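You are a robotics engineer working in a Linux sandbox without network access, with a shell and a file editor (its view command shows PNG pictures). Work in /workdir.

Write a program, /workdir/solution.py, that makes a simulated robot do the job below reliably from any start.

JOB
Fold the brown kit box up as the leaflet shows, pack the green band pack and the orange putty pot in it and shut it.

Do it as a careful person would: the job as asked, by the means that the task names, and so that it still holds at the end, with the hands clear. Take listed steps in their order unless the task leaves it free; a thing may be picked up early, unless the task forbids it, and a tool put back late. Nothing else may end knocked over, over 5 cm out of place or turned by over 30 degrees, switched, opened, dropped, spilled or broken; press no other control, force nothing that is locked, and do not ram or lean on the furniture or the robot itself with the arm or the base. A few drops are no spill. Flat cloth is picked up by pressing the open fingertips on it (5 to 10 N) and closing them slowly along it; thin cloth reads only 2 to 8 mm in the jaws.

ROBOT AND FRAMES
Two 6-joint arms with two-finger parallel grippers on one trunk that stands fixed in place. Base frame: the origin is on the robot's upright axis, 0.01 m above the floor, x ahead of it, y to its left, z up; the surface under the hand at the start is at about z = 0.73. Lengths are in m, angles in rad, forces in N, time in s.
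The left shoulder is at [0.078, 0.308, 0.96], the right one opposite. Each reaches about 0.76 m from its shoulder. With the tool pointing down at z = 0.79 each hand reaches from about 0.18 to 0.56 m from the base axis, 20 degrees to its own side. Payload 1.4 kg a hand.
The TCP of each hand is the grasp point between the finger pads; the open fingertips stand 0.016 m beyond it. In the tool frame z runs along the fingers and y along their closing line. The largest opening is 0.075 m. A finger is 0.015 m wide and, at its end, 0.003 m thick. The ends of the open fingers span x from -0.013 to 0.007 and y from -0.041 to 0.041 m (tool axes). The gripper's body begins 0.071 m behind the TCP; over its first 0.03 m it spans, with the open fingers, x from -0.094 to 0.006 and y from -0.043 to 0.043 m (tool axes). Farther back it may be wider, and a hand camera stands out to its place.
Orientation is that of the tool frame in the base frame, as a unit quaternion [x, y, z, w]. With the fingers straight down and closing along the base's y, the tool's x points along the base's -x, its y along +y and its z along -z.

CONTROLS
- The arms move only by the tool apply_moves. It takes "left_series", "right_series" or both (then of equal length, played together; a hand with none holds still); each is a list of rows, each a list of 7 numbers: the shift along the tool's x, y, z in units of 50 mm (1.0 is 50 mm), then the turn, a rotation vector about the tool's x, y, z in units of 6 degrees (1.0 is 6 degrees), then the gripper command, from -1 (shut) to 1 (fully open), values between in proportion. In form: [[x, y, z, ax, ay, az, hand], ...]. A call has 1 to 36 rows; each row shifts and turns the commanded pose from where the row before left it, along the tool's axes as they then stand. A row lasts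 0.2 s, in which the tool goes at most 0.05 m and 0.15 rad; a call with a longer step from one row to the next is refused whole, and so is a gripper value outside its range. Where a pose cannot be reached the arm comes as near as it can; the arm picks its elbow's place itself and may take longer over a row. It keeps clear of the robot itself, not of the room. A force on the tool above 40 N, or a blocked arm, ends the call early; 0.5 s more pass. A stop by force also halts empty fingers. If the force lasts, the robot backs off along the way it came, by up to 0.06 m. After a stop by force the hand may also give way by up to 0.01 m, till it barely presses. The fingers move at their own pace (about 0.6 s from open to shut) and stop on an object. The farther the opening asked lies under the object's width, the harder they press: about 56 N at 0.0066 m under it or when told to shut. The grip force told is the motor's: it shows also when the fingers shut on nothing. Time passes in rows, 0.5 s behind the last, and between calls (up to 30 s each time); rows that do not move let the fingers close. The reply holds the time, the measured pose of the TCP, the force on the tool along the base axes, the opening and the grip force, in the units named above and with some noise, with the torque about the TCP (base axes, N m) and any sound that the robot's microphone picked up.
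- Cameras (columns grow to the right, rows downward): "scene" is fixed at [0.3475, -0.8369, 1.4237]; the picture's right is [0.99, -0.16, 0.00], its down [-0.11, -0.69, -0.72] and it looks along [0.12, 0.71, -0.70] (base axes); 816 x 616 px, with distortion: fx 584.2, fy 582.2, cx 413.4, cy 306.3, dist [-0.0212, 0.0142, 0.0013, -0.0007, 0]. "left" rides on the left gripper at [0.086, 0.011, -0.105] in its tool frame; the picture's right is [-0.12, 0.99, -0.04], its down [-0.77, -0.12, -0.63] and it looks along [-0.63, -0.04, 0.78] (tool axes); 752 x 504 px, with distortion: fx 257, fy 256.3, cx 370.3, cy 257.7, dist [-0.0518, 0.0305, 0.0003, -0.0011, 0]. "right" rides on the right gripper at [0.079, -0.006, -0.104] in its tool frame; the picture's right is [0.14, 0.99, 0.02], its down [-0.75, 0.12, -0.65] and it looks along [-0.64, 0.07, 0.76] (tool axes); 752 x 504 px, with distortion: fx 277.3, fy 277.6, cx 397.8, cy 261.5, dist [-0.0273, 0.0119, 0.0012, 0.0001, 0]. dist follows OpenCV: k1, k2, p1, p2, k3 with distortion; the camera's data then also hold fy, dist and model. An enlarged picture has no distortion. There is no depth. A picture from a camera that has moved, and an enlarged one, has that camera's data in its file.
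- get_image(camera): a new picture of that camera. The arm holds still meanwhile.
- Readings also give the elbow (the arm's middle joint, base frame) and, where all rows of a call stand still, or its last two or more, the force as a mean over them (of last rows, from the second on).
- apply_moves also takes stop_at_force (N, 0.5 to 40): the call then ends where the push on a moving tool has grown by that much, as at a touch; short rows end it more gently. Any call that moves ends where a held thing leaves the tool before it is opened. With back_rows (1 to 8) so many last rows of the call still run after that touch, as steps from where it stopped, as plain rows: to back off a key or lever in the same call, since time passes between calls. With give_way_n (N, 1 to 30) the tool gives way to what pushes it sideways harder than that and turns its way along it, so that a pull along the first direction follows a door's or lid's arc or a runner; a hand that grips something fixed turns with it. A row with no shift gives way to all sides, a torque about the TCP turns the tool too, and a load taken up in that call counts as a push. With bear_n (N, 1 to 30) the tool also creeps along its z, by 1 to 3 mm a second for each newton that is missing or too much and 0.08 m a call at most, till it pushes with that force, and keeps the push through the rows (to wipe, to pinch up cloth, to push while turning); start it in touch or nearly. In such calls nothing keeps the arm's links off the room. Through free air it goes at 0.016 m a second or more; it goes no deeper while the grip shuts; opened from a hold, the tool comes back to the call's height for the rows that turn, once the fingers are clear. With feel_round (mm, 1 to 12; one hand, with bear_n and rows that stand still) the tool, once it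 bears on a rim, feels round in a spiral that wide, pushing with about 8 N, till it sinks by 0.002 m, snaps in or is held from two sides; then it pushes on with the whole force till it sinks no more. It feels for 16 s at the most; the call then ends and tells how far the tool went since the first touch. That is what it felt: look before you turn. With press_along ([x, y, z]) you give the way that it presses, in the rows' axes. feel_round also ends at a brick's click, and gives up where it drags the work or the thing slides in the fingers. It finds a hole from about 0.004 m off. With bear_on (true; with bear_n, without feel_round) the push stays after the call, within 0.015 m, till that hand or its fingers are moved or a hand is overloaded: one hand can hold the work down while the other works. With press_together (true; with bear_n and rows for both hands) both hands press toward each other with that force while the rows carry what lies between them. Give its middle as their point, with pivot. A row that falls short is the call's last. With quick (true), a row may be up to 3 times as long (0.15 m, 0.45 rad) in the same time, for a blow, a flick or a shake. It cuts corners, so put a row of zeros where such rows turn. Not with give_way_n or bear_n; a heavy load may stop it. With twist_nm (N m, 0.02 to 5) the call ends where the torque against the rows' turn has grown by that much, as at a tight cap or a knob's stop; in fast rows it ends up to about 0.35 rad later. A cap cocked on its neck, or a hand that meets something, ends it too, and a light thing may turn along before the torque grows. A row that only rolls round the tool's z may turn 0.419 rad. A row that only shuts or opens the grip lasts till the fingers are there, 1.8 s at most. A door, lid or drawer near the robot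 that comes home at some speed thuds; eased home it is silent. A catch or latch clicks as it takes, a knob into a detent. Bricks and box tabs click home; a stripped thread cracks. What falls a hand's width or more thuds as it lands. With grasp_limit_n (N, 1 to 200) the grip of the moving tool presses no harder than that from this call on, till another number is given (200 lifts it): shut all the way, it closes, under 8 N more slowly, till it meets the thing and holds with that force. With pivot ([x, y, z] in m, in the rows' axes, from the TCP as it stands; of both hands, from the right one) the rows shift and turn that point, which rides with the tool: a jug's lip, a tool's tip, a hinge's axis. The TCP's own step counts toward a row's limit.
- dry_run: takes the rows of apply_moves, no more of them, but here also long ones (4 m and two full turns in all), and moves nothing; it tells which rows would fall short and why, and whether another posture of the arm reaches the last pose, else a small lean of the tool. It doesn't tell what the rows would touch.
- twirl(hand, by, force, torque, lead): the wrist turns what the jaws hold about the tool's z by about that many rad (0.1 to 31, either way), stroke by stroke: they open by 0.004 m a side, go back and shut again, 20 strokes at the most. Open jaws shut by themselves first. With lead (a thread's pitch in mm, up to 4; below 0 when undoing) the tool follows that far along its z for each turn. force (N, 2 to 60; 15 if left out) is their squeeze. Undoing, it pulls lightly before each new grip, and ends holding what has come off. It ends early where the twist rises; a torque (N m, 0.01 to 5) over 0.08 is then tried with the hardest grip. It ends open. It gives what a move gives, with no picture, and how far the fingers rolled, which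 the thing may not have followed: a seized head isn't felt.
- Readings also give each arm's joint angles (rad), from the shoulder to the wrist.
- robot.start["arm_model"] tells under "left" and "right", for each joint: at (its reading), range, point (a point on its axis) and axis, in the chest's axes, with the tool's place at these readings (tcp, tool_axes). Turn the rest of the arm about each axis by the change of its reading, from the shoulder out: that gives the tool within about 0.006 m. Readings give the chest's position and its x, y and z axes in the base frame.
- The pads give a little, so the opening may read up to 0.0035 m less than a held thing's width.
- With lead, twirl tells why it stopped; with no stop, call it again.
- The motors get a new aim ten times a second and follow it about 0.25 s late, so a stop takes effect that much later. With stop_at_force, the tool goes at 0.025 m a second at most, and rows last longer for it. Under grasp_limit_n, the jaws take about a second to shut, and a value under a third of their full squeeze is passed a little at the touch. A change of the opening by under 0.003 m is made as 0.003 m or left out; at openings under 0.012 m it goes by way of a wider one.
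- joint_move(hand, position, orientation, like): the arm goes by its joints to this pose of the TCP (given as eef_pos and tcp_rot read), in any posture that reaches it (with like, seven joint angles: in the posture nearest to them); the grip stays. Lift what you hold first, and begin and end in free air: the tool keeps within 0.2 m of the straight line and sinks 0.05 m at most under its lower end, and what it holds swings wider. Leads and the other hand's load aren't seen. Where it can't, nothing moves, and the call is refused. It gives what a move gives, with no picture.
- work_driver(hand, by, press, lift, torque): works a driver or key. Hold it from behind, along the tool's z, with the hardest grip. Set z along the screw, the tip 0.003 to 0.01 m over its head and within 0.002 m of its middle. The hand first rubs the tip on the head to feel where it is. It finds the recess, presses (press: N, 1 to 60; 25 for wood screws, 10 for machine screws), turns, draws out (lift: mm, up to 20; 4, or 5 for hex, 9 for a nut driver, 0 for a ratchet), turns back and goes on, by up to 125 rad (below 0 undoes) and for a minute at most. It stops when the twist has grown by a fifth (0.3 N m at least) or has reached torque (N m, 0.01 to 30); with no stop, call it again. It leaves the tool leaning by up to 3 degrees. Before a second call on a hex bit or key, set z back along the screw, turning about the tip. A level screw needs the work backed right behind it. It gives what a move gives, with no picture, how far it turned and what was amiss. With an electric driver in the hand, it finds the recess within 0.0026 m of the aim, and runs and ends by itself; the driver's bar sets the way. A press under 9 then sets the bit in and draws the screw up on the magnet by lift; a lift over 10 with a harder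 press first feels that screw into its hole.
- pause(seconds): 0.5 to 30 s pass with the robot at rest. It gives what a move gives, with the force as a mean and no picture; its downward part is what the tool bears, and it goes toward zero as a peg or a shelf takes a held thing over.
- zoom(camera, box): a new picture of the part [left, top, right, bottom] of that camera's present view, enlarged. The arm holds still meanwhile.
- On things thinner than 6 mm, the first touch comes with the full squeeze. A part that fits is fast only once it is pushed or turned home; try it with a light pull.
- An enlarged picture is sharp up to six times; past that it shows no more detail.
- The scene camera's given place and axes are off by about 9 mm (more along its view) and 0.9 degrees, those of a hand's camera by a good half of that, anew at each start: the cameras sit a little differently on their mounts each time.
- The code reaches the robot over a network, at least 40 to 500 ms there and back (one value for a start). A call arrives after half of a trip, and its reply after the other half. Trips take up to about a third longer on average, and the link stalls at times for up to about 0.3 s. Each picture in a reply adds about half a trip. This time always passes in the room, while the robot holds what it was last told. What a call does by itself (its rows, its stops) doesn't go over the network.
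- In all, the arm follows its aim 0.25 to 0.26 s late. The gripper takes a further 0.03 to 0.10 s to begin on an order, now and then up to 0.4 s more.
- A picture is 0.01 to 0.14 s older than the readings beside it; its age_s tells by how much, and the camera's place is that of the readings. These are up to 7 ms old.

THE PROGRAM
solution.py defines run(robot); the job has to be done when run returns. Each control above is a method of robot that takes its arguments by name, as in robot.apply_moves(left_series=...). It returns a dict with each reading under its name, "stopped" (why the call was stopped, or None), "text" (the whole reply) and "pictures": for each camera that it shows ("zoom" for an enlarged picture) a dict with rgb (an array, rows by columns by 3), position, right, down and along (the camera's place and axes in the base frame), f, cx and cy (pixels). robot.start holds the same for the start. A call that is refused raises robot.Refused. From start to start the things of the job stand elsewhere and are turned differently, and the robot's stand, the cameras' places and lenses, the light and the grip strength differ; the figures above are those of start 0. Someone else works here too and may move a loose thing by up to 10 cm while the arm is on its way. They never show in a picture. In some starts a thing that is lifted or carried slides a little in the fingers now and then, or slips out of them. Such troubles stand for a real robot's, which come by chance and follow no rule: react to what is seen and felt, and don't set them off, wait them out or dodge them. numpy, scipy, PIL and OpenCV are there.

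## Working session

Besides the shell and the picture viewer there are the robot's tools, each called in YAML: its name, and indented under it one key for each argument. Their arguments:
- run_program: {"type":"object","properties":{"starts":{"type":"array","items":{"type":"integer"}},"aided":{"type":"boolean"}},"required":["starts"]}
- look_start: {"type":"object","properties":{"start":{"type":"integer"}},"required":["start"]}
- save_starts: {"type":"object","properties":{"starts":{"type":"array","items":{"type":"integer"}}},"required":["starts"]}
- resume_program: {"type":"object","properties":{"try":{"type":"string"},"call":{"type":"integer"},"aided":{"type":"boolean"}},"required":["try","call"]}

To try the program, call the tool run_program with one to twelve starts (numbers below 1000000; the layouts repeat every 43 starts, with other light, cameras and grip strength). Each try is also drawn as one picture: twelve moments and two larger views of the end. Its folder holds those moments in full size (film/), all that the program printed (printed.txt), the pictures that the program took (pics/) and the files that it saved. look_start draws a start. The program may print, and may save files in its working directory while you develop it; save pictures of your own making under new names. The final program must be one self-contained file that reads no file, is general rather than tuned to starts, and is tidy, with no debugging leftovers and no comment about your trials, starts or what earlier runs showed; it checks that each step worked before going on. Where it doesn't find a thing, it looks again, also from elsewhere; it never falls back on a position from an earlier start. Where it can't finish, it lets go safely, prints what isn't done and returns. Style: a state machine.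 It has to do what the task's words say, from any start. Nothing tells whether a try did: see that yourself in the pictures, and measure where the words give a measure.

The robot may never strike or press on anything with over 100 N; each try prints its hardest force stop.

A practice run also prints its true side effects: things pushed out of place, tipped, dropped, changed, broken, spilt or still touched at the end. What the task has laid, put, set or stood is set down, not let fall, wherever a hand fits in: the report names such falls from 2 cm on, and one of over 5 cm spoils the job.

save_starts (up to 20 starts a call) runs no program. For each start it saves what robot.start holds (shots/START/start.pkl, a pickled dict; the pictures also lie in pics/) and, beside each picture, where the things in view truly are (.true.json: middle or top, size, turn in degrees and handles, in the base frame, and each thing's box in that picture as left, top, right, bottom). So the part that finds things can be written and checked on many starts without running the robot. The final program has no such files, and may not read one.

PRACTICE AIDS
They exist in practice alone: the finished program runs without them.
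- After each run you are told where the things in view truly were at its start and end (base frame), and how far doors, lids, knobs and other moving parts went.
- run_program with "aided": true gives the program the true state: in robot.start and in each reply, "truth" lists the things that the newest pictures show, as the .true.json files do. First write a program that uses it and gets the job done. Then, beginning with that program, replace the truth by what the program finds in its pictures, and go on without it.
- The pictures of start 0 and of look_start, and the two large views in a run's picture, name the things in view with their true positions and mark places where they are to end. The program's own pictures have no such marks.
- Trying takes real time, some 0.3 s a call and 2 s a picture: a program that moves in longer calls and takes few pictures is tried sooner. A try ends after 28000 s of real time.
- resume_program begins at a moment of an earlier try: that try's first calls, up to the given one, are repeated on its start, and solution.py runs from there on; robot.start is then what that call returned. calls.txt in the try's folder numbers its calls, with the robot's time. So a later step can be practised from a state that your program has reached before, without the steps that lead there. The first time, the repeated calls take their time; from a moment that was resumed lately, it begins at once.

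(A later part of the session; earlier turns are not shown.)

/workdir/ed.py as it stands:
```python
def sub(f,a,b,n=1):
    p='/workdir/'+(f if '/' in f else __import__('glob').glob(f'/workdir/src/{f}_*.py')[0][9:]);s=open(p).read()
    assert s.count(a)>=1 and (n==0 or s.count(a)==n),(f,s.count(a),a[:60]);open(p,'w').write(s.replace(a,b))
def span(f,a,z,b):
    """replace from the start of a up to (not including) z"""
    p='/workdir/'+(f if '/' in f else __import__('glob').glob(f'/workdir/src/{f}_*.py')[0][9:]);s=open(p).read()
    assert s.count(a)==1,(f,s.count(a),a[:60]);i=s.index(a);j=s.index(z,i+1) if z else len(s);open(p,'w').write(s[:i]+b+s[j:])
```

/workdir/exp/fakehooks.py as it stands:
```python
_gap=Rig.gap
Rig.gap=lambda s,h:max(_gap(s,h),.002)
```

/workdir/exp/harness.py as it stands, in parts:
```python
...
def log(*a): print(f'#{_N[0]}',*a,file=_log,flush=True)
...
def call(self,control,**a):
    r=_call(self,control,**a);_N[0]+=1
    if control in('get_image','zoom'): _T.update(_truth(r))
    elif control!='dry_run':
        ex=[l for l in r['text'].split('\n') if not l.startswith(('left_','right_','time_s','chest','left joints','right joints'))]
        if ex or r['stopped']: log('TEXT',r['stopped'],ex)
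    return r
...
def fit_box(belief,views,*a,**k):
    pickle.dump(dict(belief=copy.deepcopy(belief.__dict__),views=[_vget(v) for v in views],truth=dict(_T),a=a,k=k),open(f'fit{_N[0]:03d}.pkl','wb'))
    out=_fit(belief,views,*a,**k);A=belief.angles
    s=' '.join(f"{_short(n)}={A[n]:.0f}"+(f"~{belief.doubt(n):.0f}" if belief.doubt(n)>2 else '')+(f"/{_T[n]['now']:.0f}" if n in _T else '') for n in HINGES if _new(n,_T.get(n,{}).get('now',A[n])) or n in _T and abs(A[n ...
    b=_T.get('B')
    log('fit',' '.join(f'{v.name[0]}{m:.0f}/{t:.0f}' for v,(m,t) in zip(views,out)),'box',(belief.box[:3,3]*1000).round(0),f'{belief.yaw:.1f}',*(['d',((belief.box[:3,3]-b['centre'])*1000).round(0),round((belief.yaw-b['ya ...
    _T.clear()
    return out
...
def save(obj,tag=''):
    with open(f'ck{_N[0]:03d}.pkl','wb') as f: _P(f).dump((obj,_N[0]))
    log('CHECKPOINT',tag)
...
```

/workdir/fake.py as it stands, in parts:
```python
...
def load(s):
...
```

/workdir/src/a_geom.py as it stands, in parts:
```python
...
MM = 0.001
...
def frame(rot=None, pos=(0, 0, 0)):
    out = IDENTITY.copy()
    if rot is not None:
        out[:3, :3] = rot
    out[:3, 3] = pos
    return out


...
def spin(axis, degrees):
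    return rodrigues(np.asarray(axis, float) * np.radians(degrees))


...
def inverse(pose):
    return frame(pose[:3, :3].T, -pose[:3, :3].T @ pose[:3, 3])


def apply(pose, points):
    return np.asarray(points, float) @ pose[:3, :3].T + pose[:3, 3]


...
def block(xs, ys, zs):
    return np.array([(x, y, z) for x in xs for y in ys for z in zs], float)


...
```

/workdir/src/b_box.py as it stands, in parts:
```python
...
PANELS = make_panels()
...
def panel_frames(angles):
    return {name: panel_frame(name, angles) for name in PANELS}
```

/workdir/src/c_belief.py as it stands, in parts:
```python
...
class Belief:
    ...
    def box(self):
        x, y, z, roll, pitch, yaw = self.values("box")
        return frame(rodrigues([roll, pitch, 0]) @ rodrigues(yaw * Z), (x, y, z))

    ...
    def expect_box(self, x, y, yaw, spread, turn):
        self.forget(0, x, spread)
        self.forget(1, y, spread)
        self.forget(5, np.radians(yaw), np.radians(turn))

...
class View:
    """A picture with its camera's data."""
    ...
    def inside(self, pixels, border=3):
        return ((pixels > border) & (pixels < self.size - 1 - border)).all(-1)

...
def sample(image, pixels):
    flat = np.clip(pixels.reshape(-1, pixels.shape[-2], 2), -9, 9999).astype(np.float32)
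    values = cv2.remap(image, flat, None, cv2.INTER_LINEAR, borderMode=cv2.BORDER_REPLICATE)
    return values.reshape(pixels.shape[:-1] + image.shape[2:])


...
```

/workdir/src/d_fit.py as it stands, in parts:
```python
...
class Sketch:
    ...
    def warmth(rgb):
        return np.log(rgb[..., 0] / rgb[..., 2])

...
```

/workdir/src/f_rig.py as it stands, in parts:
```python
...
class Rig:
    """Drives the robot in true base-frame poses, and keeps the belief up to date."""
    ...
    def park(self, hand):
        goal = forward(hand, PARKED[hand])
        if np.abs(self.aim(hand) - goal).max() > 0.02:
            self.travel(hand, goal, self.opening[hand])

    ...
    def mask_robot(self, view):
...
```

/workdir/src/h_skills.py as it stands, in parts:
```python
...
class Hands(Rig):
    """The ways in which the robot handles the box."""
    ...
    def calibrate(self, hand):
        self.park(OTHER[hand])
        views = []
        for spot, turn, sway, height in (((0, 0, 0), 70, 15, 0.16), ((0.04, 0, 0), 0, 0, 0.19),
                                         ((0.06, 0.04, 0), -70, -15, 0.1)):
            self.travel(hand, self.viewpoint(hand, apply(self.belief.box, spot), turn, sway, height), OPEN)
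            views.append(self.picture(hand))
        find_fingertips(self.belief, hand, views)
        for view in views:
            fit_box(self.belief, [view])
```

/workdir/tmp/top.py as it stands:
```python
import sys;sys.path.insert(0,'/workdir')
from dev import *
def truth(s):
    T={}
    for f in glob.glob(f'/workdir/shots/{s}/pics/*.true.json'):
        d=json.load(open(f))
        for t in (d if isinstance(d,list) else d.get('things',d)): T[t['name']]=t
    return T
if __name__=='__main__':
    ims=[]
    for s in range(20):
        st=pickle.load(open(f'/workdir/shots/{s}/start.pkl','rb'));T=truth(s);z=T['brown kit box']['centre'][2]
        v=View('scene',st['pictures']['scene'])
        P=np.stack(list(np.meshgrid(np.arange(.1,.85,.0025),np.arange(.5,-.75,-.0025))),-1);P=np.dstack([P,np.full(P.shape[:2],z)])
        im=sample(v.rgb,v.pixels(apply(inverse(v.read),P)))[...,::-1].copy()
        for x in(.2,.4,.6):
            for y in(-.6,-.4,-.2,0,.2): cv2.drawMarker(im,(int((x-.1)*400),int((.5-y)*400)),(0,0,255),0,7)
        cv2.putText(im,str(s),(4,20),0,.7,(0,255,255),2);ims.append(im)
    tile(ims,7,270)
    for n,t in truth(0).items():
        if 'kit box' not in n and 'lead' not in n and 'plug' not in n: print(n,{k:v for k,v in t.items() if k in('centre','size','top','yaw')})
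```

View /workdir/tmp/m.png

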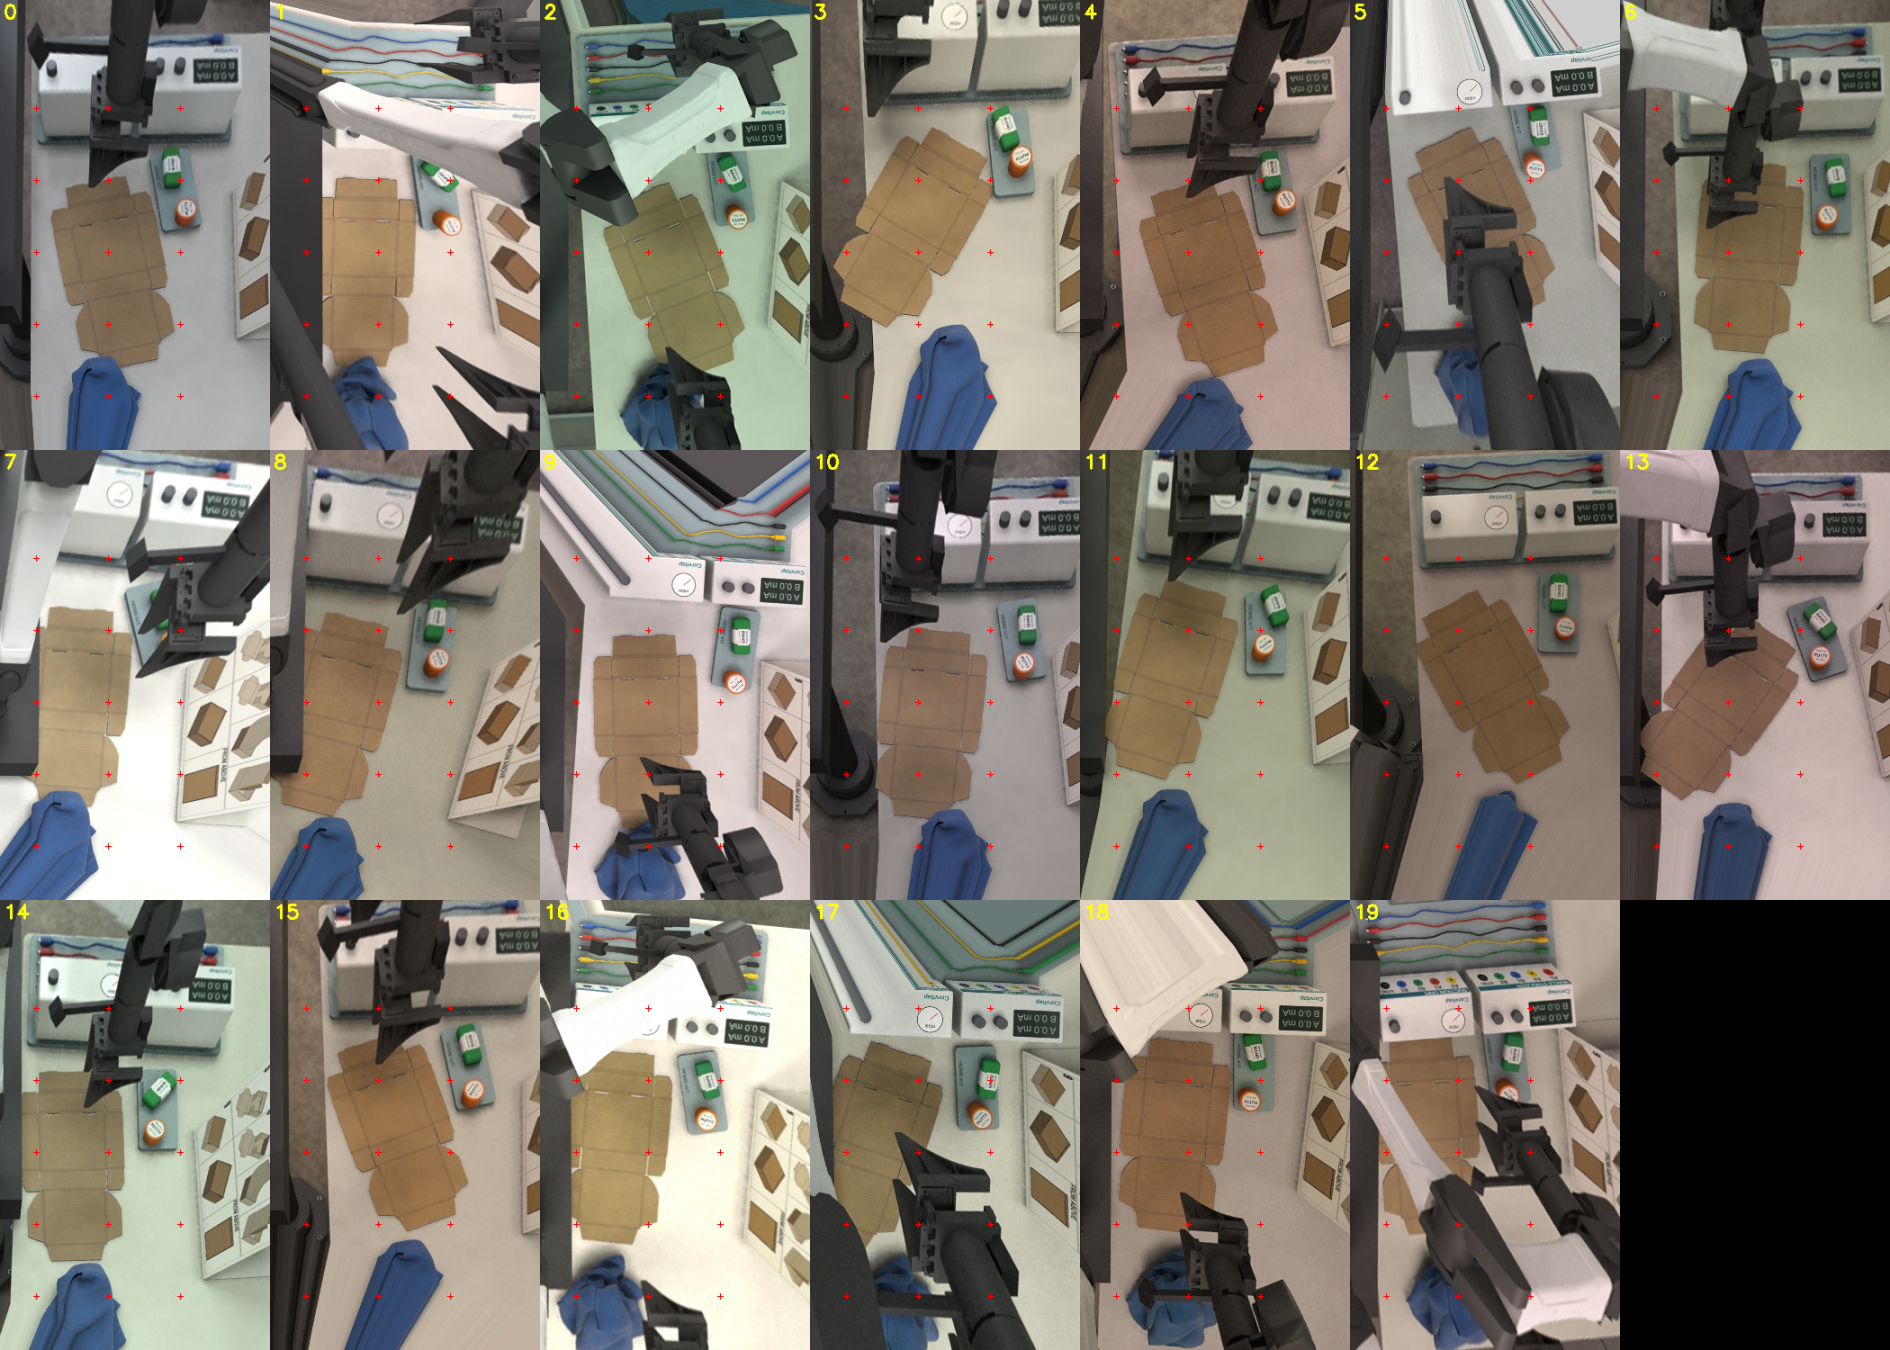

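```bash
cd /workdir; rm -rf old/src_070; cp -r src old/src_070
cat > src/i_table.py <<'E'


# ----------------------------------------------------------------------------
# The table from above
# ----------------------------------------------------------------------------

CELL = 4 * MM
CORNER = np.array([-0.1, -0.8, 0])
GRID = CORNER + np.stack(np.mgrid[:260, :350, :1], -1)[:, :, 0] * CELL


def painted(shapes, size=GRID.shape[:2], corner=CORNER):
    """A map with the convex hulls of these sets of points filled in."""
    out = np.zeros(size, np.float32)
    for points in shapes:
        cells = np.round((points - corner)[:, 1::-1] / CELL * 16).astype(np.int32)
        cv2.fillConvexPoly(out, cv2.convexHull(cells), 1, shift=4)
    return out


def grown(area, distance):
    return cv2.distanceTransform((area == 0).astype(np.uint8), cv2.DIST_L2, 5) * CELL <= distance


def outlines(angles):
    return [apply(pose, PANELS[name].outline) for name, pose in panel_frames(angles).items()]


class Overhead:
    """A view laid onto a level plane, with its colours as logarithms relative to the table's."""

    def __init__(self, belief, view, height=0.0):
        camera = belief.camera(view)[0]
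        self.eye, self.level = camera[:3, 3], belief.box[2, 3] + height
        points = apply(inverse(camera), GRID + self.level * Z)
        pixels = view.pixels(points)
        self.seen = view.inside(pixels) & (sample(view.hidden, pixels) == 0)
        self.seen &= np.abs(points[..., :2]).max(-1) < 1.6 * points[..., 2]
        self.seen &= np.linalg.norm(points, axis=-1) < 3 * (self.eye[2] - self.level)
        colour = np.log(sample(view.smooth, pixels))
        self.colour = colour - self.table_colour(colour)
        self.warmth = self.colour[..., 0] - self.colour[..., 2]

    def table_colour(self, colour):
        """The usual colour of the brighter parts before the robot."""
        middle = colour[self.seen & (np.linalg.norm(GRID - (0.5, -0.25, 0), axis=-1) < 0.3)]
        if not len(middle):
            return np.zeros(3)
        return np.median(middle[middle[:, 2] > np.percentile(middle[:, 2], 92) - 0.25], 0)

    def card(self):
        """From 1 where it shows card to -1 where it shows something else."""
        return (np.clip(np.minimum(self.warmth - 0.3, 1.3 - self.warmth) / 0.1, -1, 1) * self.seen).astype(np.float32)

    def cast(self, points):
        """Where points appear on the plane."""
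        rays = points - self.eye
        return self.eye + rays * ((self.level - self.eye[2]) / np.minimum(rays[:, 2:], -0.03))


def locate_box(belief, views, turns):
    """Searches the table for the box as it is believed to be folded; gives how well it matches, up to 1."""
    overheads = [Overhead(belief, view) for view in views]
    half, centre = 100, belief.box[:3, 3]
    cards = [np.pad(overhead.card(), half) for overhead in overheads]
    best = -np.inf,
    for yaw in belief.yaw + np.asarray(turns):
        shapes = [apply(frame(spin(Z, yaw), centre), outline) for outline in outlines(belief.angles)]
        masks = [painted(map(overhead.cast, shapes), (2 * half + 1,) * 2, centre - half * CELL) for overhead in overheads]
        scores = sum(cv2.matchTemplate(card, mask, cv2.TM_CCORR) for card, mask in zip(cards, masks))
        best = max(best, (scores.max(), yaw, np.unravel_index(scores.argmax(), scores.shape), masks))
    score, yaw, (row, column), masks = best
    seen = sum((np.abs(card[row:row + 2 * half + 1, column:column + 2 * half + 1]) * mask).sum()
               for card, mask in zip(cards, masks))
    belief.expect_box(*GRID[row, column, :2], (yaw + 180) % 360 - 180, 12 * MM, 3)
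    return score / (seen + 300)
E
cat > tmp/t1.py <<'E'
import sys;sys.path.insert(0,'/workdir/tmp')
from top import *
for s in range(20):
    st=pickle.load(open(f'/workdir/shots/{s}/start.pkl','rb'));T=truth(s);t=T['brown kit box']
    class R: start=st
    g=Rig(R);b=g.belief;b.mean[:3]=.4,-.15,.735
    vs=[View(n,st['pictures'][n]) for n in('scene','left','right')]
    for v in vs: g.mask_robot(v)
    o=[]
    for V in(vs[:1],vs):
        t0=time.time();sc=locate_box(b,V,np.arange(0,360,4));o+=[round(float(sc),2),((b.box[:3,3]-t['centre'])*1000).round(),round((b.yaw-t['yaw'])%360-180),round(time.time()-t0,1),'|']
    print(s,*o)
E
python3 tmp/t1.py
```

```text
0 0.79 [ 13. -10.   3.] 0 0.5 | 0.81 [9. 2. 3.] 0 1.1 |
1 0.87 [ -1. -12. -12.] -2 0.5 | 0.85 [ -1.   4. -12.] 6 1.3 |
2 0.8 [12. 12.  2.] -2 0.4 | 0.79 [ 8. -0.  2.] 2 1.2 |
3 0.95 [-13.  33. -11.] 2 0.5 | 0.87 [  7.   5. -11.] -2 1.3 |
4 0.92 [10. -6.  1.] -1 0.5 | 0.81 [ 6. -2.  1.] 3 1.0 |
5 0.81 [  7. -26. -14.] -1 0.4 | 0.85 [ 11. -18. -14.] -1 1.0 |
6 0.82 [10. -6. -9.] 1 0.4 | 0.49 [10. -6. -9.] 1 1.2 |
7 0.42 [ 9. 13.  2.] 0 0.4 | 0.68 [-43.  13.   2.] 4 1.0 |
8 0.85 [17. 22. -9.] -2 0.4 | 0.63 [-7. -6. -9.] -2 1.0 |
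9 0.88 [ -7. -23. -11.] -2 0.4 | 0.76 [ -7. -15. -11.] 2 1.0 |
10 0.45 [  9.  10. -10.] -3 0.4 | 0.25 [ 29.   6. -10.] -3 1.0 |
11 0.93 [17. 16. -8.] 0 0.4 | 0.91 [13. -8. -8.] 0 1.1 |
12 0.94 [-12. -14. -12.] 0 0.4 | 0.86 [ -8. -18. -12.] 0 1.0 |
13 0.62 [  7. -20.  -5.] -1 0.4 | 0.68 [-1. -8. -5.] -1 1.0 |
14 0.22 [-57. -64. -13.] -146 0.4 | 0.47 [-13.  -4. -13.] 2 1.0 |
15 0.95 [ 3.  9. -3.] 0 0.4 | 0.78 [-1.  9. -3.] 0 1.0 |
16 0.91 [ 18. -19.  -9.] 1 0.4 | 0.84 [ 18. -11.  -9.] -3 1.1 |
17 0.88 [  9. -30. -10.] 4 0.4 | 0.84 [  1.  -2. -10.] -4 1.2 |
18 0.93 [ 16. -15. -13.] 1 0.4 | 0.87 [-16. -23. -13.] 1 1.1 |
19 0.78 [-18. -38.  -9.] -1 0.4 | 0.76 [-18. -30.  -9.] -5 1.1 |
```

```bash
cd /workdir; cat > tmp/t2.py <<'E'
import sys;sys.path.insert(0,'/workdir/tmp')
from top import *
for s in range(20):
    st=pickle.load(open(f'/workdir/shots/{s}/start.pkl','rb'));T=truth(s);t=T['brown kit box']
    class R: start=st
    g=Rig(R);b=g.belief;b.mean[:3]=t['centre'];b.mean[5]=np.radians(t['yaw']-180)
    m=painted([apply(b.box,o) for o in outlines({})]);ins=~grown(m==0,.03);o=[]
    for n in('scene','left','right'):
        v=View(n,st['pictures'][n]);g.mask_robot(v);O=Overhead(b,v);k=ins&O.seen
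        if k.sum()>30: o+=[np.median(O.colour[k],0),np.percentile(O.warmth[k],(10,90)),'|']
    print(s,*o)
E
python3 tmp/t2.py | tr -s ' '
```

```text
0 [-0.27 -0.43 -0.66] [0.36 0.4 ] | [-0.26 -0.42 -0.62] [0.34 0.37] |
1 [-0.29 -0.43 -0.68] [0.37 0.41] | [-0.26 -0.4 -0.66] [0.37 0.41] | [-0.29 -0.42 -0.73] [0.42 0.46] |
2 [-0.27 -0.42 -0.65] [0.36 0.39] | [-0.37 -0.34 -0.35] [-0.05 0.41] | [-0.24 -0.41 -0.65] [0.39 0.42] |
3 [-0.24 -0.41 -0.67] [0.41 0.44] | [-0.24 -0.39 -0.62] [0.37 0.4 ] | [-0.23 -0.39 -0.6 ] [0.35 0.38] |
4 [-0.26 -0.42 -0.69] [0.4 0.45] | [-0.29 -0.45 -0.75] [-0. 0.47] | [-0.25 -0.4 -0.66] [0.39 0.42] |
5 [-0.23 -0.42 -0.61] [0.35 0.39] | [-0.22 -0.4 -0.6 ] [0.36 0.4 ] | [-0.26 -0.45 -0.63] [0.35 0.38] |
6 [-0.29 -0.48 -0.66] [0.35 0.39] | [-0.34 -0.5 -0.64] [0.28 0.31] | [-0.3 -0.48 -0.62] [0.3 0.34] |
7 [-0.35 -0.46 -0.66] [0.3 0.33] | [-0.39 -0.51 -0.73] [-0.01 0.36] | [-0.36 -0.48 -0.74] [0.36 0.41] |
8 [-0.12 -0.29 -0.46] [0.33 0.36] | [-0.39 -0.52 -0.75] [0.35 0.38] | [-0.16 -0.31 -0.48] [0.31 0.35] |
9 [-0.32 -0.46 -0.72] [0.38 0.41] | [-0.37 -0.5 -0.71] [0.32 0.36] | [-0.34 -0.47 -0.71] [0.35 0.38] |
10 [-0.21 -0.36 -0.52] [0.3 0.33] | [-0.44 -0.62 -0.84] [0.37 0.41] | [-0.19 -0.33 -0.5 ] [0.29 0.33] |
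11 [-0.17 -0.35 -0.55] [0.37 0.4 ] | [-0.16 -0.36 -0.58] [0.39 0.43] | [-0.15 -0.34 -0.55] [0.38 0.41] |
12 [-0.22 -0.36 -0.63] [0.38 0.42] | [-0.21 -0.33 -0.59] [0.37 0.4 ] | [-0.21 -0.34 -0.63] [0.4 0.44] |
13 [-0.42 -0.59 -0.75] [0.31 0.35] | [-0.43 -0.61 -0.81] [0.36 0.39] | [-0.4 -0.56 -0.75] [0.33 0.36] |
14 [-0.33 -0.47 -0.64] [0.29 0.32] | [0.01 0.01 0.02] [-0.01 0.44] | [-0.27 -0.42 -0.63] [0.34 0.38] |
15 [-0.24 -0.43 -0.71] [0.45 0.49] | [-0.24 -0.39 -0.64] [0.22 0.41] | [-0.27 -0.44 -0.66] [0.37 0.41] |
16 [-0.37 -0.49 -0.78] [0.4 0.43] | [-0.48 -0.62 -0.86] [0.35 0.38] | [-0.4 -0.53 -0.77] [0.35 0.39] |
17 [-0.46 -0.61 -0.84] [0.36 0.4 ] | [-0.41 -0.54 -0.75] [0.32 0.36] | [-0.4 -0.55 -0.78] [0.35 0.39] |
18 [-0.2 -0.39 -0.63] [0.41 0.45] | [-0.2 -0.37 -0.62] [0.39 0.43] | [-0.21 -0.4 -0.61] [0.37 0.41] |
19 [-0.31 -0.46 -0.67] [0.34 0.37] | [-0.27 -0.42 -0.6 ] [0.31 0.34] | [-0.26 -0.41 -0.59] [0.31 0.35] |
```

```bash
cd /workdir; python3 - <<'E'
from ed import *
sub('i','np.minimum(self.warmth - 0.3, 1.3 - self.warmth) / 0.1','np.minimum(self.warmth - 0.2, 0.8 - self.warmth) / 0.07')
sub('h','''        for view in views:
            fit_box(self.belief, [view])
''','''        for view in views:
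            fit_box(self.belief, [view])
        return views
''')
E
python3 tmp/t1.py | tr -s ' ' | cut -c1-80
cat > exp/e19.py <<'E'
def main(robot):
    g=Hands(robot);b=g.belief;b.mean[:3]=.4,-.15,.737
    vs=[View(n,robot.start['pictures'][n]) for n in('scene','left','right')]
    for v in vs: g.mask_robot(v)
    log('locate',locate_box(b,vs,np.arange(0,360,4)))
    P=apply(b.box,np.vstack(outlines({})))
    g.obstacles['left']=(block((0,1),(P[:,1].max(),1),(0,g.table+.125)),(-.02,0));g.obstacles['right']=(block((.2,1),(-1,P[:,1].min()),(0,g.table+.07)),(-.02,0))
    views=[]
    for h in('right','left'): views+=g.calibrate(h)
    g.park('left');views.append(View('scene',g.call('get_image',camera='scene')['pictures']['scene']));g.mask_robot(views[-1]);fit_box(b,views[-1:])
    g.views=views;save(g)
E
./mk exp/e19.py; python3 fake.py
```

```text
0 0.87 [ 13. -10. 3.] 0 0.4 | 0.89 [9. 2. 3.] 0 1.1 |
1 0.89 [ 3. -8. -12.] -2 0.4 | 0.88 [ -1. 4. -12.] 6 1.1 |
2 0.89 [12. 12. 2.] -2 0.4 | 0.84 [8. 4. 2.] 2 1.1 |
3 0.96 [-17. 29. -11.] 2 0.4 | 0.91 [ 7. 5. -11.] -2 1.0 |
4 0.94 [10. -6. 1.] -1 0.4 | 0.83 [ 6. -2. 1.] 3 1.0 |
5 0.87 [ 7. -22. -14.] -1 0.4 | 0.91 [ 11. -18. -14.] -1 1.0 |
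6 0.91 [10. -6. -9.] 1 0.4 | 0.86 [10. -6. -9.] 1 1.0 |
7 0.89 [13. 13. 2.] 0 0.4 | 0.83 [-35. 13. 2.] 4 1.0 |
8 0.94 [21. 18. -9.] -2 0.3 | 0.84 [ 1. 2. -9.] -2 1.0 |
9 0.92 [ -7. -23. -11.] -2 0.4 | 0.84 [ -7. -15. -11.] 2 1.1 |
10 0.9 [ 9. 10. -10.] -3 0.4 | 0.79 [ 25. 10. -10.] -3 1.1 |
11 0.96 [17. 16. -8.] 0 0.4 | 0.93 [13. -4. -8.] 0 1.0 |
12 0.96 [-12. -14. -12.] 0 0.3 | 0.9 [ -4. -22. -12.] 0 1.0 |
13 0.91 [ 11. -20. -5.] -1 0.3 | 0.86 [ -1. -12. -5.] 3 1.0 |
14 0.91 [ -9. 24. -13.] -2 0.3 | 0.81 [ -9. -0. -13.] 2 0.9 |
15 0.96 [ 3. 9. -3.] 0 0.4 | 0.81 [-5. 9. -3.] 0 1.0 |
16 0.93 [ 22. -23. -9.] 1 0.4 | 0.87 [22. -7. -9.] -3 1.2 |
17 0.91 [ 13. -30. -10.] 4 0.5 | 0.84 [ 17. -6. -10.] 4 1.1 |
18 0.94 [ 16. -15. -13.] 1 0.4 | 0.88 [-12. -19. -13.] 1 1.0 |
19 0.88 [-14. -34. -9.] -1 0.4 | 0.84 [ 6. 2. -9.] -1 1.0 |
0 cpu2 t42 n11 short0 
1 cpu1 t44 n12 short0 
2 cpu2 t42 n11 short0 
3 cpu2 t44 n10 short0 
4 cpu2 t41 n11 short0 
5 cpu2 t44 n10 short0 
6 cpu2 t45 n10 short0 
7 cpu2 t46 n12 short0 
8 cpu2 t47 n12 short0 
9 cpu2 t41 n11 short0 
10 cpu2 t41 n11 short0 
11 cpu2 t47 n11 short0 
12 cpu2 t41 n10 short0 
13 cpu2 t41 n11 short0 
14 cpu2 t47 n12 short0 
15 cpu2 t47 n10 short0 
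16 cpu2 t43 n11 short0 
17 cpu2 t54 n13 short0 
18 cpu2 t43 n11 short0 
19 cpu2 t48 n11 short0 
```

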